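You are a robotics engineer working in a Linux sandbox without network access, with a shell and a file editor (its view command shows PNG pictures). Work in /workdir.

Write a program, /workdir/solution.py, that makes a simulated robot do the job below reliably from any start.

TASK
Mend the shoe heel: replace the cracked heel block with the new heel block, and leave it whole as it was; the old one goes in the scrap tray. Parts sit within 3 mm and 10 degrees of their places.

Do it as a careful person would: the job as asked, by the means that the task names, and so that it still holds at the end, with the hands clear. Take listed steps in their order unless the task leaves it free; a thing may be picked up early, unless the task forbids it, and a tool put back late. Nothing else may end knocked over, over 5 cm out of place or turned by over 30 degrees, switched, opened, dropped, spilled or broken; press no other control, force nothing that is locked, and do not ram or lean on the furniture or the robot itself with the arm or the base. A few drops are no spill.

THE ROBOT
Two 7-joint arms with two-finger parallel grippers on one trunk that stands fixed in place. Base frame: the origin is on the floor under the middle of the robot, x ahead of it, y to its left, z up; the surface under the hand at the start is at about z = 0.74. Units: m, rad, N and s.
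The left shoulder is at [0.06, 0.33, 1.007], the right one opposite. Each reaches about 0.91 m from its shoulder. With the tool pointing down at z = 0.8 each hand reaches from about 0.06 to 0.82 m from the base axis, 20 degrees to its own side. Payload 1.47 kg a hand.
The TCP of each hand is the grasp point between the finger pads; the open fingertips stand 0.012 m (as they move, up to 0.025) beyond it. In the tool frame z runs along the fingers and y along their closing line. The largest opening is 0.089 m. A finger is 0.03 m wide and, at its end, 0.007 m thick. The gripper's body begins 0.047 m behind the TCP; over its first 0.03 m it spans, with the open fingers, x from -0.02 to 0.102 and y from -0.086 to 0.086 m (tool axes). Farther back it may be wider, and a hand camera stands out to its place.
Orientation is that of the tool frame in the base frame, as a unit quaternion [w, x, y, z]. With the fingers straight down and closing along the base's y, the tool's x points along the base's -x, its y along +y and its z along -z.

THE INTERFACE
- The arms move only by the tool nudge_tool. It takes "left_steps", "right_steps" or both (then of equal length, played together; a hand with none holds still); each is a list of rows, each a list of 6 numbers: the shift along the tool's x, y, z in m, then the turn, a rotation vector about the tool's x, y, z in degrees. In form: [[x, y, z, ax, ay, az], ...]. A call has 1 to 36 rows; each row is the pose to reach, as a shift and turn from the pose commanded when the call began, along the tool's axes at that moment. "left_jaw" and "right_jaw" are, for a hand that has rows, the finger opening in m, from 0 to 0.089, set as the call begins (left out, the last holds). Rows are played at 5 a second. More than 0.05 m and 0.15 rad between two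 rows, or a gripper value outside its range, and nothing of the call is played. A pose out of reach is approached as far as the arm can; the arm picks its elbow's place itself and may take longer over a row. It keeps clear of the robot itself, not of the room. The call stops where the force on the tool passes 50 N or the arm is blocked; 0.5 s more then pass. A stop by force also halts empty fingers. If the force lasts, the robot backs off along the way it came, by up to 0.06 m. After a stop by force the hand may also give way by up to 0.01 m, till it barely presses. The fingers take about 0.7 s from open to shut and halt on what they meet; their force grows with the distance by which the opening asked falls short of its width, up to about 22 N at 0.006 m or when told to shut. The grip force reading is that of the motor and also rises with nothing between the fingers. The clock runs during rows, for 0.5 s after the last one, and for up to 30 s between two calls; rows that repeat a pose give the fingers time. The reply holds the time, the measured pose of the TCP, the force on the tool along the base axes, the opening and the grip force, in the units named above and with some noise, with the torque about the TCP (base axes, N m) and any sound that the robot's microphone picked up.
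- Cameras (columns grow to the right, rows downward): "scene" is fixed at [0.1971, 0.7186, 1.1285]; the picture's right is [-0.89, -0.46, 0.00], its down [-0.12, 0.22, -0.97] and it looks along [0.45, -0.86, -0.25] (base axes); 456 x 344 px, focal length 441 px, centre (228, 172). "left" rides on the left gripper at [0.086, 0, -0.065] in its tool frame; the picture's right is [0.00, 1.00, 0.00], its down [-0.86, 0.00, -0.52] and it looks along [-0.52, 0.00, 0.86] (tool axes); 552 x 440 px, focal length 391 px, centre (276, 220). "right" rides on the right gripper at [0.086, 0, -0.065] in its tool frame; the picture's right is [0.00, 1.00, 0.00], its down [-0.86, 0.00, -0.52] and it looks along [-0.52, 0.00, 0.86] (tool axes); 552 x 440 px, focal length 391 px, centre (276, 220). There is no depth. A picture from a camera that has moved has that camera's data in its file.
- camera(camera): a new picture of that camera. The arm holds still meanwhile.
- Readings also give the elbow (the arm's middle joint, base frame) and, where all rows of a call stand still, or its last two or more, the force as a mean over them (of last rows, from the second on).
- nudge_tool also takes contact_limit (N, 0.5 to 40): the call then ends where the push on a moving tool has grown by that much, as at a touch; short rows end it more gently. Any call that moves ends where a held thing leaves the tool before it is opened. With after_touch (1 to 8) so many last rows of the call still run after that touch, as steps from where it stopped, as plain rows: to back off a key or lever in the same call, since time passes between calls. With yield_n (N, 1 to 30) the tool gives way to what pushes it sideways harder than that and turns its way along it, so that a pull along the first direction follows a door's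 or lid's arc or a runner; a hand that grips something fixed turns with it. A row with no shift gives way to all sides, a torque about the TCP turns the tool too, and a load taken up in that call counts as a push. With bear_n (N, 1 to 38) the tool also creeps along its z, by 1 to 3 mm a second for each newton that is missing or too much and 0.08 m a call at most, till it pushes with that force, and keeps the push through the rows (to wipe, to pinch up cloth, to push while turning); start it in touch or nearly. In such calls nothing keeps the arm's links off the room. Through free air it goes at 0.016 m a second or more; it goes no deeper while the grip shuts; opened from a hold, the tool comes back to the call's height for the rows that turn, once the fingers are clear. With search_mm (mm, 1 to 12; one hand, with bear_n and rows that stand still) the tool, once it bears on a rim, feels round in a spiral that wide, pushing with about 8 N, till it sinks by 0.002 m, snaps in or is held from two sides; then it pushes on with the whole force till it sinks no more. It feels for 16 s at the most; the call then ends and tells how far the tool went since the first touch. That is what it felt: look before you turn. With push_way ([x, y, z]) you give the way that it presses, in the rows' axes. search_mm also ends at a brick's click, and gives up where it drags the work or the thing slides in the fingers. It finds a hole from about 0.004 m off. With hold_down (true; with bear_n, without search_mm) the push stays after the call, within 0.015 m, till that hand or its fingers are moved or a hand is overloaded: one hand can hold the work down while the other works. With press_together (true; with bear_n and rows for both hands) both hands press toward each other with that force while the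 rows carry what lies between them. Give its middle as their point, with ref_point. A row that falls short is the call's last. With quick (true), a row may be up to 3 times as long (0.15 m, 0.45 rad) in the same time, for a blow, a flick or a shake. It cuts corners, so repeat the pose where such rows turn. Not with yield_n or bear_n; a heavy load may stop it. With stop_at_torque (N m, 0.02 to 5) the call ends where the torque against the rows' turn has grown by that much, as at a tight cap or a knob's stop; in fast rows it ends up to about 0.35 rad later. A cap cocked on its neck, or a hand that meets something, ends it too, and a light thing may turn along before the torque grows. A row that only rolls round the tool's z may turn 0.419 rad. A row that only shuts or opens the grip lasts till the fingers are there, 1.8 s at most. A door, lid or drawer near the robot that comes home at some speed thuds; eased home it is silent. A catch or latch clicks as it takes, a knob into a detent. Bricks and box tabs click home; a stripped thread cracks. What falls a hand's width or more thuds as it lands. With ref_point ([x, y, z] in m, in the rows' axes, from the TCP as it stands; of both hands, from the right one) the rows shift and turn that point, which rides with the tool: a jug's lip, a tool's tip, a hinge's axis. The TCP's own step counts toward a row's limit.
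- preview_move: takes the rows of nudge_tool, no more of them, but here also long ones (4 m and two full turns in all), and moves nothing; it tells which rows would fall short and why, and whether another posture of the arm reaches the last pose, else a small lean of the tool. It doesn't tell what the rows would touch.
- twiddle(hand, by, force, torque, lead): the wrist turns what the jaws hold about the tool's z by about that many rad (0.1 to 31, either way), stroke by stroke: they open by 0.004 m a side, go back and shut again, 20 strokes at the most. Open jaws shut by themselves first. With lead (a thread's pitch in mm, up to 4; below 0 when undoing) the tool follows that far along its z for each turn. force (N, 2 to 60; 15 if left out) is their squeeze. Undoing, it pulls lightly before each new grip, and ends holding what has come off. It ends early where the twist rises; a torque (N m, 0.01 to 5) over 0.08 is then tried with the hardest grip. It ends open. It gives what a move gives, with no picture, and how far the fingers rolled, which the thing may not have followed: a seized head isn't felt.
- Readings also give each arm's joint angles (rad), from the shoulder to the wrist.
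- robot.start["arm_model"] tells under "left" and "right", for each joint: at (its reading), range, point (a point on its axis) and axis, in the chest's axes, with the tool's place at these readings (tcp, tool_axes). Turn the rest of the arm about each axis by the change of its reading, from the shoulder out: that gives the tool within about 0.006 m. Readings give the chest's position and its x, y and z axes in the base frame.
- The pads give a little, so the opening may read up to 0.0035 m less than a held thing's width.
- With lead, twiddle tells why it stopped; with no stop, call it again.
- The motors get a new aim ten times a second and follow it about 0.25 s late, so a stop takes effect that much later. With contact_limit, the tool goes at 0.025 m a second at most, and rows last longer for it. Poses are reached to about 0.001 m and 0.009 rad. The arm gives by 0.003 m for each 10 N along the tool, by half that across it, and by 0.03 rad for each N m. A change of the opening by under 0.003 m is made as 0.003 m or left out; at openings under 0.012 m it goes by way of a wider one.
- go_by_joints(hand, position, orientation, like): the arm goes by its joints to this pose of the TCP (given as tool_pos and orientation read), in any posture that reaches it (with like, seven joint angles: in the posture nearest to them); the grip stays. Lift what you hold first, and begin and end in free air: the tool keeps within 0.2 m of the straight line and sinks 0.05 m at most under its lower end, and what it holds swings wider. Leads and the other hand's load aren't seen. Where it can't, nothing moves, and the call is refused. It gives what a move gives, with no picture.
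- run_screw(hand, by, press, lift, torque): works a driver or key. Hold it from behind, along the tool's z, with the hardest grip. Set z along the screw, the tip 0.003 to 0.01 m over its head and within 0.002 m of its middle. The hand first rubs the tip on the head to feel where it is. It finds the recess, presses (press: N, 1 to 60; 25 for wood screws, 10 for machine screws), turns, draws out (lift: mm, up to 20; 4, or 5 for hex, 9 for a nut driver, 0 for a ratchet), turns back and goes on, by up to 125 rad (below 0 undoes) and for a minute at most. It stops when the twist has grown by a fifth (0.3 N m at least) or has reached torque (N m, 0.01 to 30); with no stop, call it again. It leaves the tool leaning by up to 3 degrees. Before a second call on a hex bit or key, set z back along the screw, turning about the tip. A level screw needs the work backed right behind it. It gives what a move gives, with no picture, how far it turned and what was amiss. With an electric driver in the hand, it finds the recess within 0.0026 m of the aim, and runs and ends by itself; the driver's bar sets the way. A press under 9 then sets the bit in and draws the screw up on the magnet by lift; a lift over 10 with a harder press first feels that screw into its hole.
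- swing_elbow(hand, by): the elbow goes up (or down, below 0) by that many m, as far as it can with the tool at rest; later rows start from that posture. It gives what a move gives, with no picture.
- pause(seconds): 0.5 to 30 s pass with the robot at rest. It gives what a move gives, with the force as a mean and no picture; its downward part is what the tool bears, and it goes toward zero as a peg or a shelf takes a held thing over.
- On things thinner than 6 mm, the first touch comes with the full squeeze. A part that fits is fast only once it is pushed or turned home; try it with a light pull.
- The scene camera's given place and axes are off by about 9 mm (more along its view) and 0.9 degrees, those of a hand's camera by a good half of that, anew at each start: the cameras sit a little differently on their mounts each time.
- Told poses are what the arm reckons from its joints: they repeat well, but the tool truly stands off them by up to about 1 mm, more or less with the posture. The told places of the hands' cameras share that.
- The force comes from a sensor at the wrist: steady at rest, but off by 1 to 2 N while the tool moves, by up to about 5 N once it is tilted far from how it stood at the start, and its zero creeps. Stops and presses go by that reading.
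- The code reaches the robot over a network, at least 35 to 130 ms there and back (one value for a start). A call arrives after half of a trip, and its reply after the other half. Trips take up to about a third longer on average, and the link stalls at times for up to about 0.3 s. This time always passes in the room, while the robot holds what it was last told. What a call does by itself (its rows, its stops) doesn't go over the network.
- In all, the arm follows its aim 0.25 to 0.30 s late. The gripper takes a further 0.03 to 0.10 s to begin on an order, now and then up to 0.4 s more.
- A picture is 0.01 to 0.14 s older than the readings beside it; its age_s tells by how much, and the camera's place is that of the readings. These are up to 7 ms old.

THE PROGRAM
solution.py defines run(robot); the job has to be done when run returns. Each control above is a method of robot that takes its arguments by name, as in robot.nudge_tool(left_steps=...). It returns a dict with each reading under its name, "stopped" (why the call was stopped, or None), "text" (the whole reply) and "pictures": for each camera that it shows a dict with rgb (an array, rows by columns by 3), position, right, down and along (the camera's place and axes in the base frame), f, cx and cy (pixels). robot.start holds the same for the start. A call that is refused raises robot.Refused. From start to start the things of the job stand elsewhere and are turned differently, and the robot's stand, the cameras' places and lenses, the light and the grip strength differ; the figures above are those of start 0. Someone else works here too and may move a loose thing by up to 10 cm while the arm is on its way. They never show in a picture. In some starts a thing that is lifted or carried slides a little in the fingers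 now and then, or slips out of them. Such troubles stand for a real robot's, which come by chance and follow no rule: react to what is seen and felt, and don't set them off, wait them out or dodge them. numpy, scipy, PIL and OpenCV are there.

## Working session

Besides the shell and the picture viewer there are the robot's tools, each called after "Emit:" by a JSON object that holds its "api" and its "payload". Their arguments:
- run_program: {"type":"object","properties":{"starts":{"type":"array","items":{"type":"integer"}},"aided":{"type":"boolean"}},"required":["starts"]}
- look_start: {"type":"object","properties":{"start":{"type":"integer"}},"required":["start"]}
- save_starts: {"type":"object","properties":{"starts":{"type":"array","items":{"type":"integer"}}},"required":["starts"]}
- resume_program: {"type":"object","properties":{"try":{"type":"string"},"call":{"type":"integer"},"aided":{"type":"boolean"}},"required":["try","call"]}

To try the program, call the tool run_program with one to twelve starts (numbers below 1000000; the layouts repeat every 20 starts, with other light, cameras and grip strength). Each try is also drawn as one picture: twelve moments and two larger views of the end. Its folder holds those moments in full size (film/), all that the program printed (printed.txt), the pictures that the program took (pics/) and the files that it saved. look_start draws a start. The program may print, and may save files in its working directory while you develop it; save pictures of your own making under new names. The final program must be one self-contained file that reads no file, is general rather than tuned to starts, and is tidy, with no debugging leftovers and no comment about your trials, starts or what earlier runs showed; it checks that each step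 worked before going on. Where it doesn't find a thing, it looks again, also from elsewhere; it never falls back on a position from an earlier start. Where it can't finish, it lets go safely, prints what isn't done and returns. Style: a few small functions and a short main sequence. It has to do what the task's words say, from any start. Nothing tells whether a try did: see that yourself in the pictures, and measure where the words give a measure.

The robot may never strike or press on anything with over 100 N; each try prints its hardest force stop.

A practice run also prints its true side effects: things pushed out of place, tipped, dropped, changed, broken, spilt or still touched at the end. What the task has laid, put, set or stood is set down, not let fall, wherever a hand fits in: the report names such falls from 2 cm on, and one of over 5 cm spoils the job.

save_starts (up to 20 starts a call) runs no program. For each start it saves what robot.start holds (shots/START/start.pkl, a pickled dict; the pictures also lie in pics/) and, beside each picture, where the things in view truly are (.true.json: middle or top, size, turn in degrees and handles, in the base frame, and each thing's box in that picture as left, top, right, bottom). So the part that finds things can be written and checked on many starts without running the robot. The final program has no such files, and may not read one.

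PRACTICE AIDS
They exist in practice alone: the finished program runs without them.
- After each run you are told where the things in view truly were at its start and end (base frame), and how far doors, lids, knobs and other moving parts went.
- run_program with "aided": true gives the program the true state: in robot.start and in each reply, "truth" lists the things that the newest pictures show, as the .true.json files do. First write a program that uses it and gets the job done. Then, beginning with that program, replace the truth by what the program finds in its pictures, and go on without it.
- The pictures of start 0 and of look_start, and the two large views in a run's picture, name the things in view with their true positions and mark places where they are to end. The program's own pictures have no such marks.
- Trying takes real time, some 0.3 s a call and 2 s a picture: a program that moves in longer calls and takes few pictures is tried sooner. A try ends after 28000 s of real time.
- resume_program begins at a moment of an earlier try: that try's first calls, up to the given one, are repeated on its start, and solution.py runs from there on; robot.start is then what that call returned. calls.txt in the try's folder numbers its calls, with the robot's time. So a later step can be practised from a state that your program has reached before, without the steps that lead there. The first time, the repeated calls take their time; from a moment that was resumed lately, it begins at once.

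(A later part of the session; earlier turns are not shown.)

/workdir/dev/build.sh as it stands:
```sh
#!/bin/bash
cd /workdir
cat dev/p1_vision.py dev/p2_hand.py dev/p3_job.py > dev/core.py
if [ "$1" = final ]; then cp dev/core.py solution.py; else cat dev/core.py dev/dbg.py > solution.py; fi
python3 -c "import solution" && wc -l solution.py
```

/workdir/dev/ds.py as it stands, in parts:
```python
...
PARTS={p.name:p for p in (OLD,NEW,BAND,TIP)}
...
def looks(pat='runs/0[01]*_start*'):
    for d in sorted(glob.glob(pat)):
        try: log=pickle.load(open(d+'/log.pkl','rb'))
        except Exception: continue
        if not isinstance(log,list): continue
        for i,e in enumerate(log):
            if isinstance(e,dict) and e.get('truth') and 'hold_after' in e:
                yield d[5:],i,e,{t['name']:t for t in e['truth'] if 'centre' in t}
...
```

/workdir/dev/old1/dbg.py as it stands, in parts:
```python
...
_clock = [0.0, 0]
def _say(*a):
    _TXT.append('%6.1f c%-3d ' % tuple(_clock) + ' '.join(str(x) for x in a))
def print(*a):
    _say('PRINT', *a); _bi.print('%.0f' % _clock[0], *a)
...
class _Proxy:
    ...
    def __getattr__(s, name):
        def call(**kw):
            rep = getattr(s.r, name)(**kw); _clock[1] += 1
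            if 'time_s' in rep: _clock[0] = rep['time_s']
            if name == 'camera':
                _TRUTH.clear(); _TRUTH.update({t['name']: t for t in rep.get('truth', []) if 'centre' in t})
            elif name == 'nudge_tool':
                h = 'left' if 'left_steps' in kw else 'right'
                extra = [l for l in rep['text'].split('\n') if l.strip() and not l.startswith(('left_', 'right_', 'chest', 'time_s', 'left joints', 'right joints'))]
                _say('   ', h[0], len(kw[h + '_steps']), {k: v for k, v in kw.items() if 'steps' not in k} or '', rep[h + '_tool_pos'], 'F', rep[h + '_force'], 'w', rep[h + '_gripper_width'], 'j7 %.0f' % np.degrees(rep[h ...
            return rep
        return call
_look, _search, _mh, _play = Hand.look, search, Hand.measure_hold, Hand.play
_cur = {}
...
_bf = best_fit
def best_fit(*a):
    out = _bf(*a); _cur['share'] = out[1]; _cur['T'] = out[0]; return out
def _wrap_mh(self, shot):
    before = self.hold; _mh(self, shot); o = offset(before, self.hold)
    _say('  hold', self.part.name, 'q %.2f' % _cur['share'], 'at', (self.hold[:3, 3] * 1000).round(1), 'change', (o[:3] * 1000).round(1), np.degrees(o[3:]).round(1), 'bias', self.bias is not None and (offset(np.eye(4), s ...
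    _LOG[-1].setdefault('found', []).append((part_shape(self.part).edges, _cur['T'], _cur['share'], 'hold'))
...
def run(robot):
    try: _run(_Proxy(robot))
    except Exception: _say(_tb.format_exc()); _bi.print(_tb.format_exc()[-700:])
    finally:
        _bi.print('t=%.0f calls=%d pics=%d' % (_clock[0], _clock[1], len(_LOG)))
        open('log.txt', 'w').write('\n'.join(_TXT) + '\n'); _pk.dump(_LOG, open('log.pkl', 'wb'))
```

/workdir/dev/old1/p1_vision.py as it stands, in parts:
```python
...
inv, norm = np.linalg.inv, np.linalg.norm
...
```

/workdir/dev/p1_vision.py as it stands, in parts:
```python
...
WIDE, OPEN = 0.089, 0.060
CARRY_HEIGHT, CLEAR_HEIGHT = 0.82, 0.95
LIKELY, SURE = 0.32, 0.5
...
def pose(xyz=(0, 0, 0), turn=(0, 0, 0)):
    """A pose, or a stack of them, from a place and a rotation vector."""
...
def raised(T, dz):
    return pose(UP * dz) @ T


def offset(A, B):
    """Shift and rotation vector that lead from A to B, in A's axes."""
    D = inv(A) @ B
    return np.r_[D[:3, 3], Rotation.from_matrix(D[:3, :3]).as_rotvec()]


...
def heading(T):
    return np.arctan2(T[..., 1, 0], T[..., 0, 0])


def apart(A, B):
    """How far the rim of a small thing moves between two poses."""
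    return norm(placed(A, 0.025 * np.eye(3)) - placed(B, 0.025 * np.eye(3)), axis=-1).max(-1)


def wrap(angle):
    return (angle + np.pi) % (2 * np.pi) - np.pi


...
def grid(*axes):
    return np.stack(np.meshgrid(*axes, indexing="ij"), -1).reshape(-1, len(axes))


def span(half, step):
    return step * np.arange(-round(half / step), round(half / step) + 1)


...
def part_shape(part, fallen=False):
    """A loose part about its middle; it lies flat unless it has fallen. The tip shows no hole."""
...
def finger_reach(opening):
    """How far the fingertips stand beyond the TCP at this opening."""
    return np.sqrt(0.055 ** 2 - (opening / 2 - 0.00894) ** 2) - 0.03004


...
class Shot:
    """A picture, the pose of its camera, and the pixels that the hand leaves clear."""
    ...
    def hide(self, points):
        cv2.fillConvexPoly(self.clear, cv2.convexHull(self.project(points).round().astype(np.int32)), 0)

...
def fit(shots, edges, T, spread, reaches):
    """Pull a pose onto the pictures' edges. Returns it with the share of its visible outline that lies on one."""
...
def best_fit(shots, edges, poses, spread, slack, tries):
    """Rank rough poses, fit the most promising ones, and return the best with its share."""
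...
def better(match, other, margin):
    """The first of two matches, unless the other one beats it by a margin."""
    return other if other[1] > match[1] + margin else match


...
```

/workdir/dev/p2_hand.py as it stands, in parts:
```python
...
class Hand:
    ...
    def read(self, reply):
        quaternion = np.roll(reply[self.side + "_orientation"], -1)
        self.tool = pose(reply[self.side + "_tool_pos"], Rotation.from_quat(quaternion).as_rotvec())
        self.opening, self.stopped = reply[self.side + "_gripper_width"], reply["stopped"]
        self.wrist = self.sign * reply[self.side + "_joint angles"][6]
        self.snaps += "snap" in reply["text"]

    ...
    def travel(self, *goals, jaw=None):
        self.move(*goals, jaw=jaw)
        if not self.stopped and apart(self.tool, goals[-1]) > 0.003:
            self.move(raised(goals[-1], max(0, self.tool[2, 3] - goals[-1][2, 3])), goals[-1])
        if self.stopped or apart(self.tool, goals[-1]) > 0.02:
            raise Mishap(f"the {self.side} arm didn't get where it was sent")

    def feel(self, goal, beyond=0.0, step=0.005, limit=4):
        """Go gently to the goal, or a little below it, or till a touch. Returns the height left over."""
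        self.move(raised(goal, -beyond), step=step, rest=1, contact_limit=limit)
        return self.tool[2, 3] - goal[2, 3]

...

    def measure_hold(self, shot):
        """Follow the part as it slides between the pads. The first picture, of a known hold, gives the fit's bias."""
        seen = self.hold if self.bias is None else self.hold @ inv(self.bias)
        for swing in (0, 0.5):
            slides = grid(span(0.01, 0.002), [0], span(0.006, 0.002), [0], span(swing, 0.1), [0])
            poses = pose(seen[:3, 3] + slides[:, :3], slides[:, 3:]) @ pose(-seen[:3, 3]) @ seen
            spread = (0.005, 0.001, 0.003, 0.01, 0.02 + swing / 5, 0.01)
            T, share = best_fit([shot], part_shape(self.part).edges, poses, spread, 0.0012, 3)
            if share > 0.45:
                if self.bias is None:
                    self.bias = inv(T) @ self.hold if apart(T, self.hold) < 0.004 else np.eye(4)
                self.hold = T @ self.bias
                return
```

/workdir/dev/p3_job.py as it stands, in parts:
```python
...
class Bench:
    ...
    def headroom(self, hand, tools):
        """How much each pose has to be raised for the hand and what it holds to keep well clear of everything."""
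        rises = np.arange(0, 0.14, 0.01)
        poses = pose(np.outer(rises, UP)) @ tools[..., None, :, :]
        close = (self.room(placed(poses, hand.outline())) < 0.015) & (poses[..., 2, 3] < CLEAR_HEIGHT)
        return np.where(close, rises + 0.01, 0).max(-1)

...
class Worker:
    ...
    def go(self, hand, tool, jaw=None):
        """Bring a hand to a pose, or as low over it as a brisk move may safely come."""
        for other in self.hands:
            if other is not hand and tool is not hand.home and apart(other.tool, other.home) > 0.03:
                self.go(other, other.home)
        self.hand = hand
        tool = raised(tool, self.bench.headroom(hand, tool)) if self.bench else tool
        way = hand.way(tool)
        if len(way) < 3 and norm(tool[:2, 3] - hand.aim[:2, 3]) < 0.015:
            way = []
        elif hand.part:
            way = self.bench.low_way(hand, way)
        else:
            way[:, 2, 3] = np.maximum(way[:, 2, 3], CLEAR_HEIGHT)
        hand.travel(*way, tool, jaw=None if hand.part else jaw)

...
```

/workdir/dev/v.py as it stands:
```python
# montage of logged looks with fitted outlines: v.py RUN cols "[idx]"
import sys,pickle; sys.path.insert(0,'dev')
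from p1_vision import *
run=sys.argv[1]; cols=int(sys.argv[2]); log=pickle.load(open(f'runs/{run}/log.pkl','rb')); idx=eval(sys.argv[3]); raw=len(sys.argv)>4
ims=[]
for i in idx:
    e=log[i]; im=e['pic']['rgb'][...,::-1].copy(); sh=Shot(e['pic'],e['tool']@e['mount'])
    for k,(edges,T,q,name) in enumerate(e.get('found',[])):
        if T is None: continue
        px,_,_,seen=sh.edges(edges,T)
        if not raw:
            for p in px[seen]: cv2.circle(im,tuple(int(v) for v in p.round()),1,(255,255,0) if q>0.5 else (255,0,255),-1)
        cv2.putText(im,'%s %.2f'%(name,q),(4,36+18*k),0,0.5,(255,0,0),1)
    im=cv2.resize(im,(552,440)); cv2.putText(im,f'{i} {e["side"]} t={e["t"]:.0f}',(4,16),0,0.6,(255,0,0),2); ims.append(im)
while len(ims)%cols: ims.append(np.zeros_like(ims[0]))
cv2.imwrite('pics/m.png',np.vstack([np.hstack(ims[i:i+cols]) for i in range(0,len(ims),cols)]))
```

```bash
cd /workdir && awk '$1>112 && $1<156' runs/014_start26/log.txt | cut -c1-330; python3 dev/v.py 014_start26 3 "[0,1,2,19,20,21]"
```

```text
 116.1 c57      r 23 {'right_jaw': 0.06} [0.6142, -0.3019, 0.834] F [0.5, -0.1, -0.8] w 0.0601 j7 -75  
 116.1 c57  LOOK #18 right (0.6142 -0.3019 0.8340) y48.0 t18.2
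 116.1 c58    match new heel block red 18 q 0.91 moved 1.1 (0.6114 -0.2802 0.7585) y47.9 t18.2 ERR 0.4 -0.2 -0.5 yaw -0.1 (true tilt 18) 0.2s
 117.6 c59      r 3 {'right_jaw': 0.06} [0.6146, -0.3024, 0.8343] F [0.2, -0.1, -1.2] w 0.0601 j7 -76  
 117.6 c59  >> feel (0.6131 -0.2847 0.7769) y47.9 t18.2
 121.1 c60      r 14 {'contact_limit': 4} [0.6126, -0.2844, 0.7766] F [0.1, 0.1, -0.9] w 0.0601 j7 -79  
 121.1 c60  << left -0.3 mm
 121.1 c60  LOOK #19 right (0.6126 -0.2844 0.7766) y48.1 t18.4
 121.1 c61    match new heel block red 19 q 0.89 moved 0.7 (0.6116 -0.2801 0.7591) y48.2 t18.0 ERR 0.6 -0.1 0.1 yaw 0.2 (true tilt 18) 0.2s
 121.1 c61  >> feel (0.6131 -0.2844 0.7775) y48.2 t18.0
 122.4 c62      r 2 {'contact_limit': 4} [0.6125, -0.2847, 0.778] F [-0.2, -0.1, -0.8] w 0.0601 j7 -79  
 122.4 c62  << left 0.5 mm
 124.2 c63      r 5 {'right_jaw': 0.0} [0.6132, -0.2843, 0.7777] F [-0.1, -0.1, -0.6] w 0.0445 j7 -79  
 124.2 c63  LOOK #20 right (0.6132 -0.2843 0.7777) y48.1 t18.0
 124.2 c64    hold new heel block q 0.86 at [-2.1  0.  19. ] change [ 0. -0.  0.] [-0.  0.  0.] bias [ 0.5 -0.1 -0.2] ERR 0.5 0.0 0.1 yaw 0.1 (true tilt 18)
 126.2 c65      r 6  [0.6137, -0.2939, 0.8061] F [0.1, 0.1, -1.7] w 0.0445 j7 -78  
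 126.2 c65  >> park
 126.2 c65  >> set_down (0.4944 -0.1565 0.7525) y50.4 t0.0
 130.2 c66      r 12  [0.4958, -0.1548, 0.8215] F [0.1, 0.1, -0.9] w 0.0445 j7 -39  
 130.2 c66  LOOK #21 right (0.4958 -0.1548 0.8215) y50.4 t0.3
 130.2 c67    hold new heel block q 0.49 at [-3.4 -0.3 25. ] change [-1.3  0.3 -6. ] [0.4 0.5 0.6] bias [ 0.5 -0.1 -0.2] ERR 1.3 1.8 2.5 yaw -1.0 (true tilt 15)
 130.2 c67  >> feel (0.4966 -0.1541 0.7835) y49.8 t0.5
 132.9 c68      r 9 {'contact_limit': 4} [0.4964, -0.1536, 0.7861] F [0.0, -0.1, 0.2] w 0.0445 j7 -41 stopped in row 9 (right hand): the force on the tool changed by as much as was asked; the  
 132.9 c68  << left 2.6 mm
 132.9 c68  PRINT Trying again: the new heel block found no rest where it was to go.
 132.9 c68  >> recover new heel block
 134.5 c69      r 5  [0.4955, -0.154, 0.836] F [0.3, -0.1, -0.6] w 0.0445 j7 -36  
 134.5 c69  >> park
 134.5 c69  >> set_down (0.4917 -0.0966 0.7525) y50.4 t0.0
 137.3 c70      r 6  [0.4937, -0.0942, 0.8272] F [0.0, 0.1, -0.4] w 0.0445 j7 -31  
 137.3 c70  LOOK #22 right (0.4937 -0.0942 0.8272) y49.9 t0.5
 137.3 c71    hold new heel block q 0.50 at [-3.7 -0.3 25.3] change [-0.2  0.  -0.3] [0.2 0.2 0.3] bias [ 0.5 -0.1 -0.2] ERR 1.3 1.2 2.9 yaw -1.2 (true tilt 14)
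 137.3 c71  >> feel (0.4940 -0.0940 0.7838) y49.6 t0.8
 140.2 c72      r 10 {'contact_limit': 4} [0.4947, -0.0936, 0.7861] F [0.2, -0.3, 0.1] w 0.0445 j7 -34 stopped in row 10 (right hand): the force on the tool changed by as much as was asked; the 
 140.2 c72  << left 2.3 mm
 140.2 c72  PRINT Trying again: the new heel block found no rest where it was to go.
 140.2 c72  >> recover new heel block
 141.8 c73      r 5  [0.4938, -0.0941, 0.836] F [0.2, 0.4, -1.1] w 0.0445 j7 -30  
 141.8 c73  >> park
 141.8 c73  >> set_down (0.4890 -0.0366 0.7525) y50.4 t0.0
 144.5 c74      r 6  [0.4909, -0.0339, 0.8277] F [-0.1, 0.1, -0.8] w 0.0445 j7 -25  
 144.5 c74  LOOK #23 right (0.4909 -0.0339 0.8277) y49.9 t0.5
 144.5 c75    hold new heel block q 0.49 at [-14.4   0.2  32.1] change [-10.6  -0.5  -6.9] [-0.1  0.7 -0. ] bias [ 0.5 -0.1 -0.2] ERR -5.9 -7.0 -4.5 yaw -1.3 (true tilt 14)
 144.5 c75  >> feel (0.4975 -0.0259 0.7910) y49.6 t1.4
 147.1 c76      r 9 {'contact_limit': 4} [0.4967, -0.026, 0.7912] F [0.0, 0.2, -0.4] w 0.0445 j7 -28  
 147.1 c76  << left 0.2 mm
 147.1 c76  >> feel (0.4975 -0.0259 0.7850) y49.6 t1.4
 148.7 c77      r 9 {'contact_limit': 3} [0.498, -0.0257, 0.7861] F [0.2, 0.2, 0.0] w 0.0445 j7 -28 stopped in row 5 (right hand): the force on the tool changed by as much as was asked; the  
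 148.7 c77  << left 1.1 mm
 150.4 c78      r 4 {'right_jaw': 0.0515} [0.498, -0.0257, 0.7861] F [0.3, 0.0, -0.4] w 0.0515 j7 -28  
 152.0 c79      r 5  [0.4961, -0.0269, 0.8354] F [-0.5, 0.1, -0.4] w 0.0515 j7 -25  
 152.0 c79  >> pick new heel block
```

View /workdir/pics/m.png

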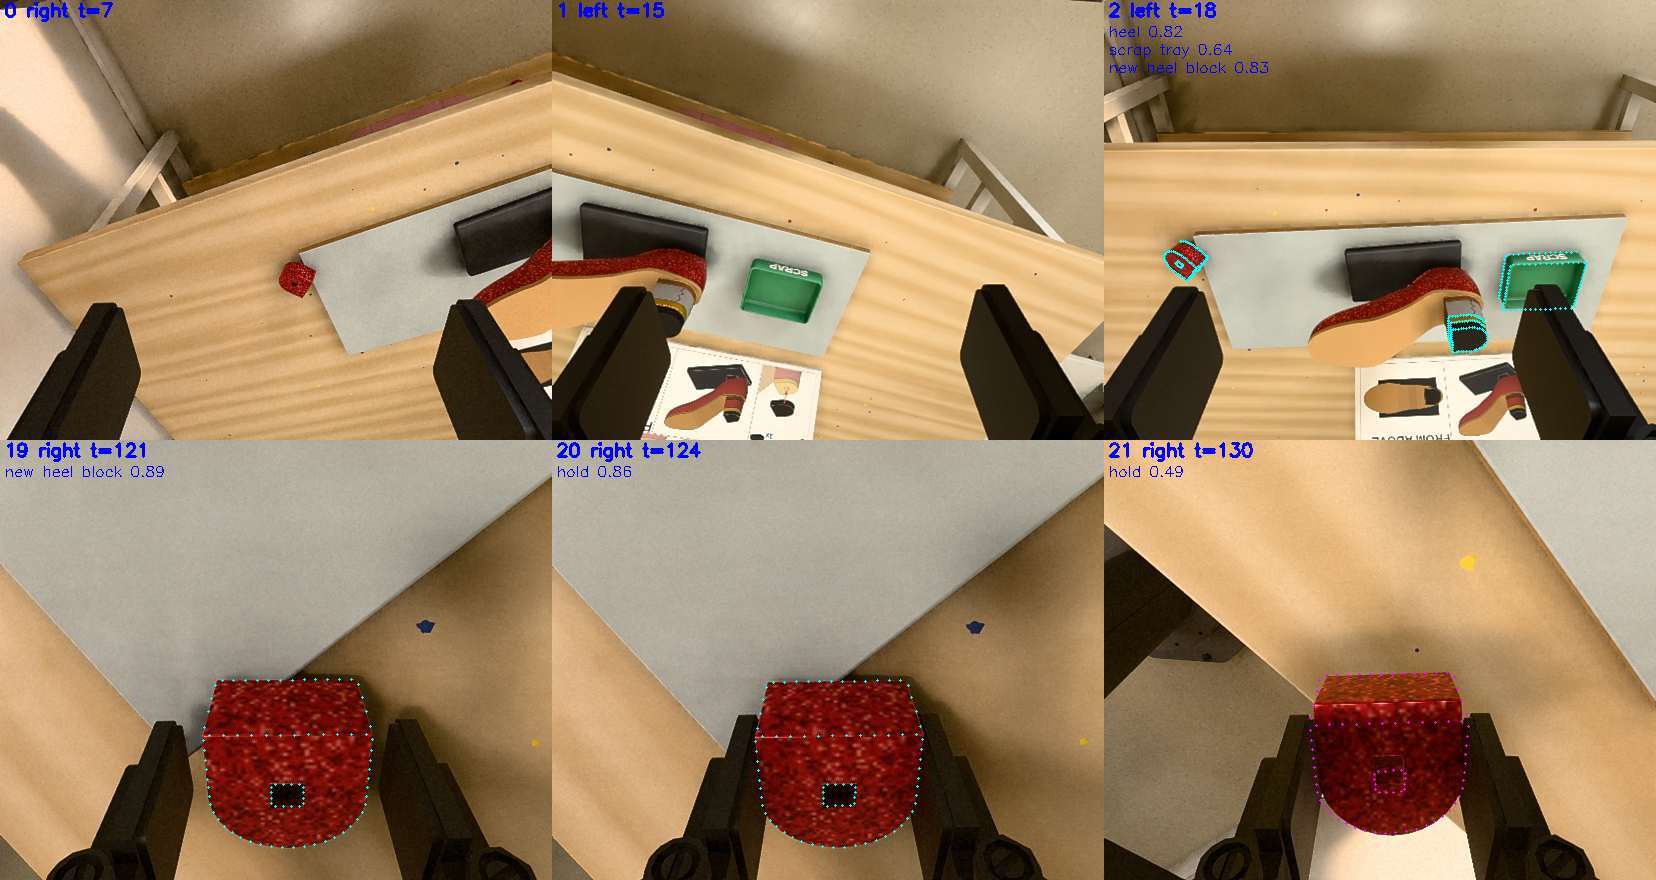

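```bash
cd /workdir && cat > dev/t19.py <<'EOF'
from ds import *
from collections import defaultdict
def shot0(e):
    sh=Shot(e['pic'],e['mount'])
    for s in (1,-1):
        across=s*(e['opening']/2+np.array([-0.0005,0.016]))
        sh.hide(grid((-0.016,0.018),across,(-0.04,finger_reach(e['opening'])-0.001)))
    return sh
R=defaultdict(list); prev=None
for d,i,e,tr in looks():
    if d[:3]<'009' or not e['part'] or e['part'] not in tr: continue
    part=PARTS[e['part']]; t=tr[e['part']]; sh=shot0(e); seen=e['hold']; out=[]
    for swing in (0,0.5):
        slides = grid(span(0.01, 0.002), [0], span(0.006, 0.002), [0], span(swing, 0.1), [0])
        poses = pose(seen[:3, 3] + slides[:, :3], slides[:, 3:]) @ pose(-seen[:3, 3]) @ seen
        spread = (0.005, 0.001, 0.003, 0.01, 0.02 + swing / 5, 0.01)
        T, share = best_fit([sh], part_shape(part).edges, poses, spread, 0.0012, 3)
        W=e['tool']@T; tilt=np.degrees(np.arccos(min(1,abs(W[2,2])))); tt=t.get('tilt',0); tt=min(tt,180-tt)
        out+=[share,norm((W[:3,3]-t['centre'])[:2])*1000,(W[2,3]-t['centre'][2])*1000,abs(tilt-tt)]
    R[part.name].append(out)
    if out[4]>out[0]+0.04 or out[0]<0.55 or out[1]>3 or out[3]>3: print(d,i,part.name,np.round(out,2),t.get('tilt'))
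for k,v in R.items(): v=np.array(v); print(k,len(v),'\n',np.percentile(abs(v),[5,50,95],axis=0).round(2))
EOF
python3 dev/t19.py
```

```text
009_start11 5 rubber heel tip [0.63 1.68 1.37 0.41 0.78 8.75 4.45 8.1 ] 0
009_start17 5 rubber heel tip [ 0.6   2.74  1.47  0.84  0.78  6.03 -2.42 29.07] 0
009_start17 31 rubber heel tip [ 0.46  0.73 -0.52  0.09  0.48  3.52 -1.7  11.89] 0
009_start2 5 rubber heel tip [0.64 1.14 0.69 0.45 0.78 9.41 4.63 7.8 ] 0
009_start2 13 cracked heel block [0.45 0.51 0.17 0.18 0.44 0.51 0.17 0.18] 0
009_start2 43 rubber heel tip [ 0.47  1.67 -2.16  0.06  0.46  2.16 -2.78  0.89] 1
009_start8 5 rubber heel tip [0.62 2.88 1.63 0.7  0.78 9.5  4.02 9.24] 0
011_start0 5 rubber heel tip [0.63 2.38 1.87 0.72 0.78 9.98 5.29 8.97] 0
011_start0 13 cracked heel block [0.3  0.48 1.05 0.4  0.3  0.58 1.16 0.51] 0
011_start0 14 cracked heel block [0.47 0.38 0.73 0.51 0.46 0.4  0.65 0.51] 0
011_start1 5 rubber heel tip [0.64 1.04 0.03 1.02 0.78 9.45 4.62 7.59] 0
011_start1 21 new heel block [ 0.79  0.46 -0.36  0.14  0.83  0.48 -0.42  0.05] 1
011_start12 5 rubber heel tip [ 0.61  2.84  0.25  0.84  0.78 10.4   4.11  8.09] 0
011_start12 13 cracked heel block [ 0.51  1.52 -0.12  0.24  0.51  1.5  -0.17  0.22] 0
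011_start3 5 rubber heel tip [ 0.71 11.57  8.38  3.2   0.77 10.76  7.5   4.32] 0
011_start4 5 rubber heel tip [ 0.64  1.52  0.54  0.64  0.82 10.02  4.44  7.93] 0
011_start5 5 rubber heel tip [0.63 1.18 1.28 0.19 0.76 9.31 5.73 6.76] 0
011_start5 20 new heel block [ 0.5   1.9   2.06 31.14  0.91  0.58 -0.38  0.53] 32
011_start5 21 new heel block [ 5.400e-01  1.320e+00  3.150e+00  3.228e+01  9.100e-01  5.400e-01
 -3.000e-02  2.400e-01] 33
011_start5 22 new heel block [ 0.53  2.11  3.63 31.69  0.9   0.48  0.41  0.61] 33
011_start5 23 new heel block [ 0.52  1.88  3.56 32.4   0.9   0.52  0.29  0.07] 33
011_start5 24 new heel block [ 0.55  1.04  3.61 32.55  0.9   0.71  0.4   0.21] 33
011_start5 25 new heel block [ 0.54  1.74  3.3  32.04  0.91  0.37  0.09  0.5 ] 33
011_start5 26 new heel block [ 0.55  1.74  2.82 32.59  0.9   0.06 -0.33  0.11] 33
011_start5 27 new heel block [ 0.53  1.3   3.   32.54  0.91  0.48 -0.23  0.24] 33
011_start5 28 new heel block [ 0.53  1.36  3.27 32.31  0.9   0.57  0.09  0.51] 33
011_start6 5 rubber heel tip [ 0.62  2.34  0.59  0.64  0.8  10.43  4.3   8.19] 0
011_start6 13 cracked heel block [0.53 0.83 0.4  0.1  0.51 0.65 0.21 0.13] 0
011_start6 22 new heel block [ 0.81  1.26 -0.65  0.53  0.87  1.06 -0.44  1.06] 0
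011_start7 5 rubber heel tip [0.63 0.99 0.92 0.72 0.78 8.4  3.86 8.39] 0
011_start9 5 rubber heel tip [0.62 2.52 1.71 0.18 0.79 9.5  4.74 8.05] 0
011_start9 30 new heel block [  0.42  12.13 -14.56  76.65   0.46  14.98 -17.34  74.69] 78
011_start9 31 new heel block [  0.42  13.68 -14.92  78.46   0.45  10.01 -11.64  74.29] 79
011_start9 32 new heel block [  0.45   0.95 -22.71  52.53   0.53   2.34 -27.25  47.98] 53
011_start9 33 new heel block [  0.45   2.1  -23.91  52.43   0.5    3.36 -29.31  45.63] 53
012_start0 5 rubber heel tip [ 0.63  2.26  1.63  0.8   0.79 10.07  5.38  8.73] 0
012_start0 9 rubber heel tip [ 0.52  0.4   0.34  0.37  0.49 10.46  0.39  0.65] 90
012_start0 10 rubber heel tip [0.26 0.89 1.27 0.67 0.28 7.6  3.73 8.62] 179
013_start1 5 rubber heel tip [0.62 1.76 0.94 0.12 0.78 9.22 4.47 7.8 ] 0
013_start1 13 cracked heel block [0.51 0.35 0.14 0.46 0.51 0.32 0.17 0.51] 0
013_start10 5 rubber heel tip [0.62 2.93 2.03 0.56 0.78 9.45 4.32 8.85] 0
013_start14 5 rubber heel tip [ 0.65  4.07  3.17  0.83  0.78 11.07  5.61  8.85] 0
013_start14 13 cracked heel block [0.52 0.68 1.77 0.33 0.52 0.69 1.78 0.35] 0
013_start15 5 rubber heel tip [ 0.65  3.72  0.68  0.63  0.77 11.27  3.93  7.88] 0
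013_start15 13 cracked heel block [0.54 1.95 0.41 0.11 0.54 1.85 0.29 0.29] 0
013_start16 5 rubber heel tip [0.65 2.01 0.8  0.71 0.79 9.22 4.04 8.63] 0
013_start16 13 cracked heel block [0.53 0.73 0.59 0.64 0.53 0.75 0.55 0.66] 0
013_start18 5 rubber heel tip [ 0.6   0.16 -0.04  0.4   0.71  9.08  4.35  8.94] 0
013_start19 5 rubber heel tip [0.62 1.77 1.45 0.62 0.78 8.59 4.09 9.2 ] 0
013_start5 5 rubber heel tip [0.64 1.57 1.51 0.18 0.76 8.96 5.31 7.24] 0
014_start19 5 rubber heel tip [0.6  1.71 1.53 0.57 0.78 8.79 4.45 8.89] 0
014_start20 5 rubber heel tip [0.66 1.51 1.21 0.58 0.78 8.99 4.48 8.55] 0
014_start20 13 cracked heel block [0.47 0.42 0.82 0.35 0.47 0.28 0.7  0.33] 0
014_start22 5 rubber heel tip [ 0.62  1.34 -0.06  0.76  0.76  9.32  3.63  7.63] 0
014_start22 9 rubber heel tip [0.6  2.83 1.42 0.73 0.73 9.24 3.62 9.18] 0
014_start22 17 cracked heel block [ 0.44  0.61 -0.56  0.45  0.43  0.62 -0.51  0.45] 0
014_start22 21 cracked heel block [ 0.47  0.62 -1.04  0.17  0.46  0.51 -0.93  0.15] 0
014_start23 5 rubber heel tip [0.62 1.49 1.78 0.41 0.77 8.49 4.76 7.49] 0
014_start23 34 rubber heel tip [ 0.61  0.67 -0.62  1.15  0.65  1.7  -1.9   3.13] 0
014_start24 5 rubber heel tip [ 0.65  1.93 -0.03  1.12  0.79  9.11  3.39  8.1 ] 0
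014_start26 5 rubber heel tip [0.65 2.84 1.33 0.05 0.78 9.99 5.05 7.55] 0
014_start26 21 new heel block [ 0.49  1.89  2.77 13.95  0.88  0.29 -0.64  0.94] 15
014_start26 22 new heel block [ 0.5   1.05  2.36 13.71  0.86  0.75  0.05  0.27] 14
014_start26 23 new heel block [ 0.48  7.23 -2.6  13.83  0.84  0.63 -0.37  0.11] 14
014_start27 5 rubber heel tip [0.62 1.25 1.98 0.91 0.78 7.91 4.16 9.56] 0
014_start27 13 cracked heel block [0.54 0.3  1.34 0.13 0.54 0.31 1.36 0.18] 0
014_start28 5 rubber heel tip [0.62 2.37 1.93 0.57 0.78 9.54 4.97 8.75] 0
014_start28 13 cracked heel block [0.54 0.27 0.96 0.54 0.54 0.14 0.84 0.71] 0
014_start29 5 rubber heel tip [0.62 2.31 1.4  0.69 0.77 9.54 4.64 8.23] 0
014_start31 5 rubber heel tip [0.64 2.   0.99 0.7  0.78 9.61 4.34 8.69] 0
014_start32 5 rubber heel tip [0.63 2.07 1.01 0.9  0.79 9.78 4.99 8.37] 0
014_start33 5 rubber heel tip [ 0.64  2.26  1.22  1.    0.8  10.26  5.04  9.17] 0
rubber heel tip 131 
 [[ 0.6   0.21  0.07  0.06  0.56  0.41  0.11  0.15]
 [ 0.64  0.94  0.75  0.55  0.65  2.15  1.9   2.64]
 [ 0.72  2.83  2.05  1.17  0.79 10.17  5.17 11.02]]
heel band 135 
 [[0.78 0.29 0.04 0.09 0.78 0.26 0.07 0.08]
 [0.85 0.75 0.66 0.34 0.85 0.86 0.69 0.4 ]
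 [0.91 2.22 2.01 1.2  0.92 2.3  2.41 1.72]]
cracked heel block 89 
 [[0.47 0.2  0.06 0.11 0.47 0.16 0.05 0.12]
 [0.75 0.57 0.49 0.33 0.74 0.58 0.48 0.34]
 [0.91 1.31 1.26 0.8  0.91 1.35 1.31 0.87]]
new heel block 118 
 [[ 0.5   0.13  0.06  0.07  0.76  0.13  0.05  0.06]
 [ 0.82  0.54  0.47  0.32  0.84  0.51  0.4   0.33]
 [ 0.9   2.06  3.57 32.55  0.91  1.75  1.38  1.05]]
```

```bash
cd /workdir && python3 - <<'EOF'
p='dev/p2_hand.py'; s=open(p).read()
s=s.replace('''    def feel(self, goal,''','''    def fold(self, goal):
        """Go by the joints to a pose near the body. On a straight way there the elbow would swing out to the wall."""
        bearing, quaternion = self.bearing(goal), np.roll(Rotation.from_matrix(goal[:3, :3]).as_quat(), 1)
        like = [-self.sign * bearing, -0.6, 0, 2.1, 0, 1.7, self.sign * wrap(heading(goal) - bearing)]
        self.read(self.robot.go_by_joints(hand=self.side, position=goal[:3, 3].tolist(), orientation=quaternion.tolist(),
                                          like=[float(angle) for angle in like]))
        self.aim = self.tool

    def feel(self, goal,''')
a=s.index("    def measure_hold")
s=s[:a]+'''    def measure_hold(self, shot):
        """Follow the part as it slides and swings between the pads. The first picture gives the fit's bias."""
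        edges = part_shape(self.part).edges
        if self.bias is None:
            T, share = fit([shot], edges, self.hold, (0.002, 0.001, 0.001, 0.01, 0.01, 0.01), (5, 4, 3, 2.5, 2.5))
            self.bias = inv(T) @ self.hold if share > 0.45 and apart(T, self.hold) < 0.003 else np.eye(4)
            return
        seen, found = self.hold @ inv(self.bias), []
        for swing in (0, 0.7):
            slides = grid(span(0.01, 0.002), [0], span(0.008, 0.002), [0], span(swing, 0.1), [0])
            poses = pose(seen[:3, 3] + slides[:, :3], slides[:, 3:]) @ pose(-seen[:3, 3]) @ seen
            found.append(best_fit([shot], edges, poses, (0.005, 0.001, 0.003, 0.01, 0.02 + swing / 7, 0.01), 0.0012, 3))
        T, share = better(*found, 0.1)
        if share > 0.45:
            self.hold = T @ self.bias
'''
open(p,'w').write(s)

p='dev/p3_job.py'; s=open(p).read()
s=s.replace('''        tool = raised(tool, self.bench.headroom(hand, tool)) if self.bench else tool
''','''        if not hand.part and tool[2, 3] > FOLD_HEIGHT and norm(tool[:2, 3] - hand.shoulder[:2]) < 0.45:
            hand.travel(raised(hand.aim, max(0, FOLD_HEIGHT - hand.aim[2, 3])), jaw=jaw)
            return hand.fold(tool)
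        tool = raised(tool, self.bench.headroom(hand, tool)) if self.bench else tool
''')
open(p,'w').write(s)
p='dev/p1_vision.py'; s=open(p).read()
s=s.replace("CARRY_HEIGHT, CLEAR_HEIGHT = 0.82, 0.95","CARRY_HEIGHT, CLEAR_HEIGHT, FOLD_HEIGHT = 0.82, 0.95, 1.02")
open(p,'w').write(s)
p='dev/dbg.py'; s=open(p).read()
s=s.replace("            return rep\n        return call","""            elif name == 'go_by_joints':
                h = kw['hand']; _say('   J', h[0], rep[h + '_tool_pos'], 'E', rep[h + '_elbow'], rep[h + '_joint angles'], np.round(kw['like'], 2), rep['stopped'] or '', [l[:150] for l in rep['text'].split('\\n') if l.strip() and not l.startswith(('left_', 'right_', 'chest', 'time_s', 'left joints', 'right joints'))] or '')
            for h in ('left', 'right'):
                if h + '_elbow' in rep: _cur[h] = max(_cur.get(h, 0), abs(rep[h + '_elbow'][1])) if _clock[0] > 20 else 0
            return rep
        return call""")
s=s.replace("_bi.print('t=%.0f calls=%d pics=%d' % (_clock[0], _clock[1], len(_LOG)))","_bi.print('t=%.0f calls=%d pics=%d elbows %.2f %.2f' % (_clock[0], _clock[1], len(_LOG), _cur.get('left', 0), _cur.get('right', 0)))")
s=s.replace("    before = self.hold; _mh(self, shot); o = offset(before, self.hold)\n","    before = self.hold; _cur['share'] = 0; _cur['T'] = self.hold; _mh(self, shot); o = offset(before, self.hold)\n")
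s=s.replace("    out = _bf(*a); _cur['share'] = out[1]; _cur['T'] = out[0]; return out","    out = _bf(*a)\n    if out[1] > _cur.get('share', 0) + 0.1: _cur['share'] = out[1]; _cur['T'] = out[0]\n    return out")
open(p,'w').write(s)
EOF
dev/build.sh
```

```text
1079 solution.py
```

Emit:
{"api": "run_program", "payload": {"starts": [19,26,0], "aided": true}}

```text
start 19: the program ran to its end; ended at 251 s after 151 calls; force stops 0; side effects: none; picture: runs/017_start19/film.png
truly, at the start (base frame, m): upturned shoe middle [0.536, 0.048, 0.823], turned -75.0 degrees; heel lift middle [0.515, 0.129, 0.847], turned -75.0 degrees; new heel block middle [0.423, -0.203, 0.761], turned -97.0 degrees; heel band middle [0.515, 0.129, 0.88], turned -75.0 degrees; rubber heel tip middle [0.515, 0.129, 0.891], turned -75.0 degrees; cracked heel block middle [0.515, 0.129, 0.863], turned -75.0 degrees; scrap tray top [0.503, 0.32, 0.756], turned -89.0 degrees; scrap tray middle [0.503, 0.32, 0.764], turned -89.0 degrees; heel work board middle [0.527, 0.121, 0.746], turned -89.0 degrees
truly, at the end (base frame, m): upturned shoe middle [0.536, 0.048, 0.823], turned -75.0 degrees; heel lift middle [0.515, 0.129, 0.847], turned -75.0 degrees; new heel block middle [0.515, 0.129, 0.863], turned -74.0 degrees; heel band middle [0.515, 0.13, 0.88], turned -74.0 degrees; rubber heel tip middle [0.515, 0.129, 0.891], turned -74.0 degrees; cracked heel block middle [0.505, 0.32, 0.768], turned 1.0 degrees; scrap tray top [0.503, 0.32, 0.756], turned -89.0 degrees; scrap tray middle [0.503, 0.32, 0.764], turned -89.0 degrees
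58 Trying again: the heel band slipped out of the fingers.
170 Trying again: the heel band has moved.
187 Trying again: the heel band slipped out of the fingers.
245 The heel is mended.
t=251 calls=151 pics=43 elbows 0.39 0.39

start 26: the program ran to its end; ended at 255 s after 147 calls; force stops 0; side effects: none; picture: runs/017_start26/film.png
truly, at the start (base frame, m): upturned shoe middle [0.64, 0.03, 0.823], turned -85.0 degrees; heel lift middle [0.633, 0.114, 0.847], turned -85.0 degrees; new heel block middle [0.611, -0.28, 0.759], turned 48.0 degrees; heel band middle [0.633, 0.114, 0.88], turned -85.0 degrees; rubber heel tip middle [0.633, 0.114, 0.891], turned -85.0 degrees; cracked heel block middle [0.633, 0.114, 0.863], turned -85.0 degrees; scrap tray top [0.653, 0.251, 0.756], turned -88.0 degrees
truly, at the end (base frame, m): upturned shoe middle [0.64, 0.03, 0.823], turned -85.0 degrees; heel lift middle [0.633, 0.114, 0.847], turned -85.0 degrees; new heel block middle [0.633, 0.115, 0.863], turned -85.0 degrees; heel band middle [0.633, 0.115, 0.88], turned -83.0 degrees; rubber heel tip middle [0.633, 0.114, 0.891], turned -84.0 degrees; cracked heel block middle [0.656, 0.25, 0.768], turned 2.0 degrees; scrap tray top [0.653, 0.251, 0.756], turned -88.0 degrees
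212 Trying again: the rubber heel tip has moved.
248 The heel is mended.
t=255 calls=147 pics=42 elbows 0.33 0.38

start 0: the program ran to its end; ended at 220 s after 121 calls; force stops 0; side effects: none; picture: runs/017_start0/film.png
truly, at the start (base frame, m): upturned shoe middle [0.538, -0.205, 0.823], turned -88.0 degrees; heel lift middle [0.536, -0.121, 0.847], turned -88.0 degrees; new heel block middle [0.594, -0.429, 0.752], turned -160.0 degrees; heel band middle [0.536, -0.121, 0.88], turned -88.0 degrees; rubber heel tip middle [0.536, -0.121, 0.891], turned -88.0 degrees; cracked heel block middle [0.536, -0.121, 0.863], turned -88.0 degrees; scrap tray top [0.49, 0.1, 0.756], turned -85.0 degrees; scrap tray middle [0.49, 0.1, 0.764], turned -85.0 degrees
truly, at the end (base frame, m): upturned shoe middle [0.538, -0.206, 0.823], turned -88.0 degrees; heel lift middle [0.536, -0.121, 0.847], turned -88.0 degrees; new heel block middle [0.536, -0.121, 0.863], turned -88.0 degrees; heel band middle [0.536, -0.122, 0.88], turned -88.0 degrees; rubber heel tip middle [0.536, -0.121, 0.891], turned -88.0 degrees; cracked heel block middle [0.489, 0.1, 0.768], turned 6.0 degrees; scrap tray top [0.49, 0.1, 0.756], turned -85.0 degrees
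213 The heel is mended.
t=220 calls=121 pics=33 elbows 0.35 0.38
```

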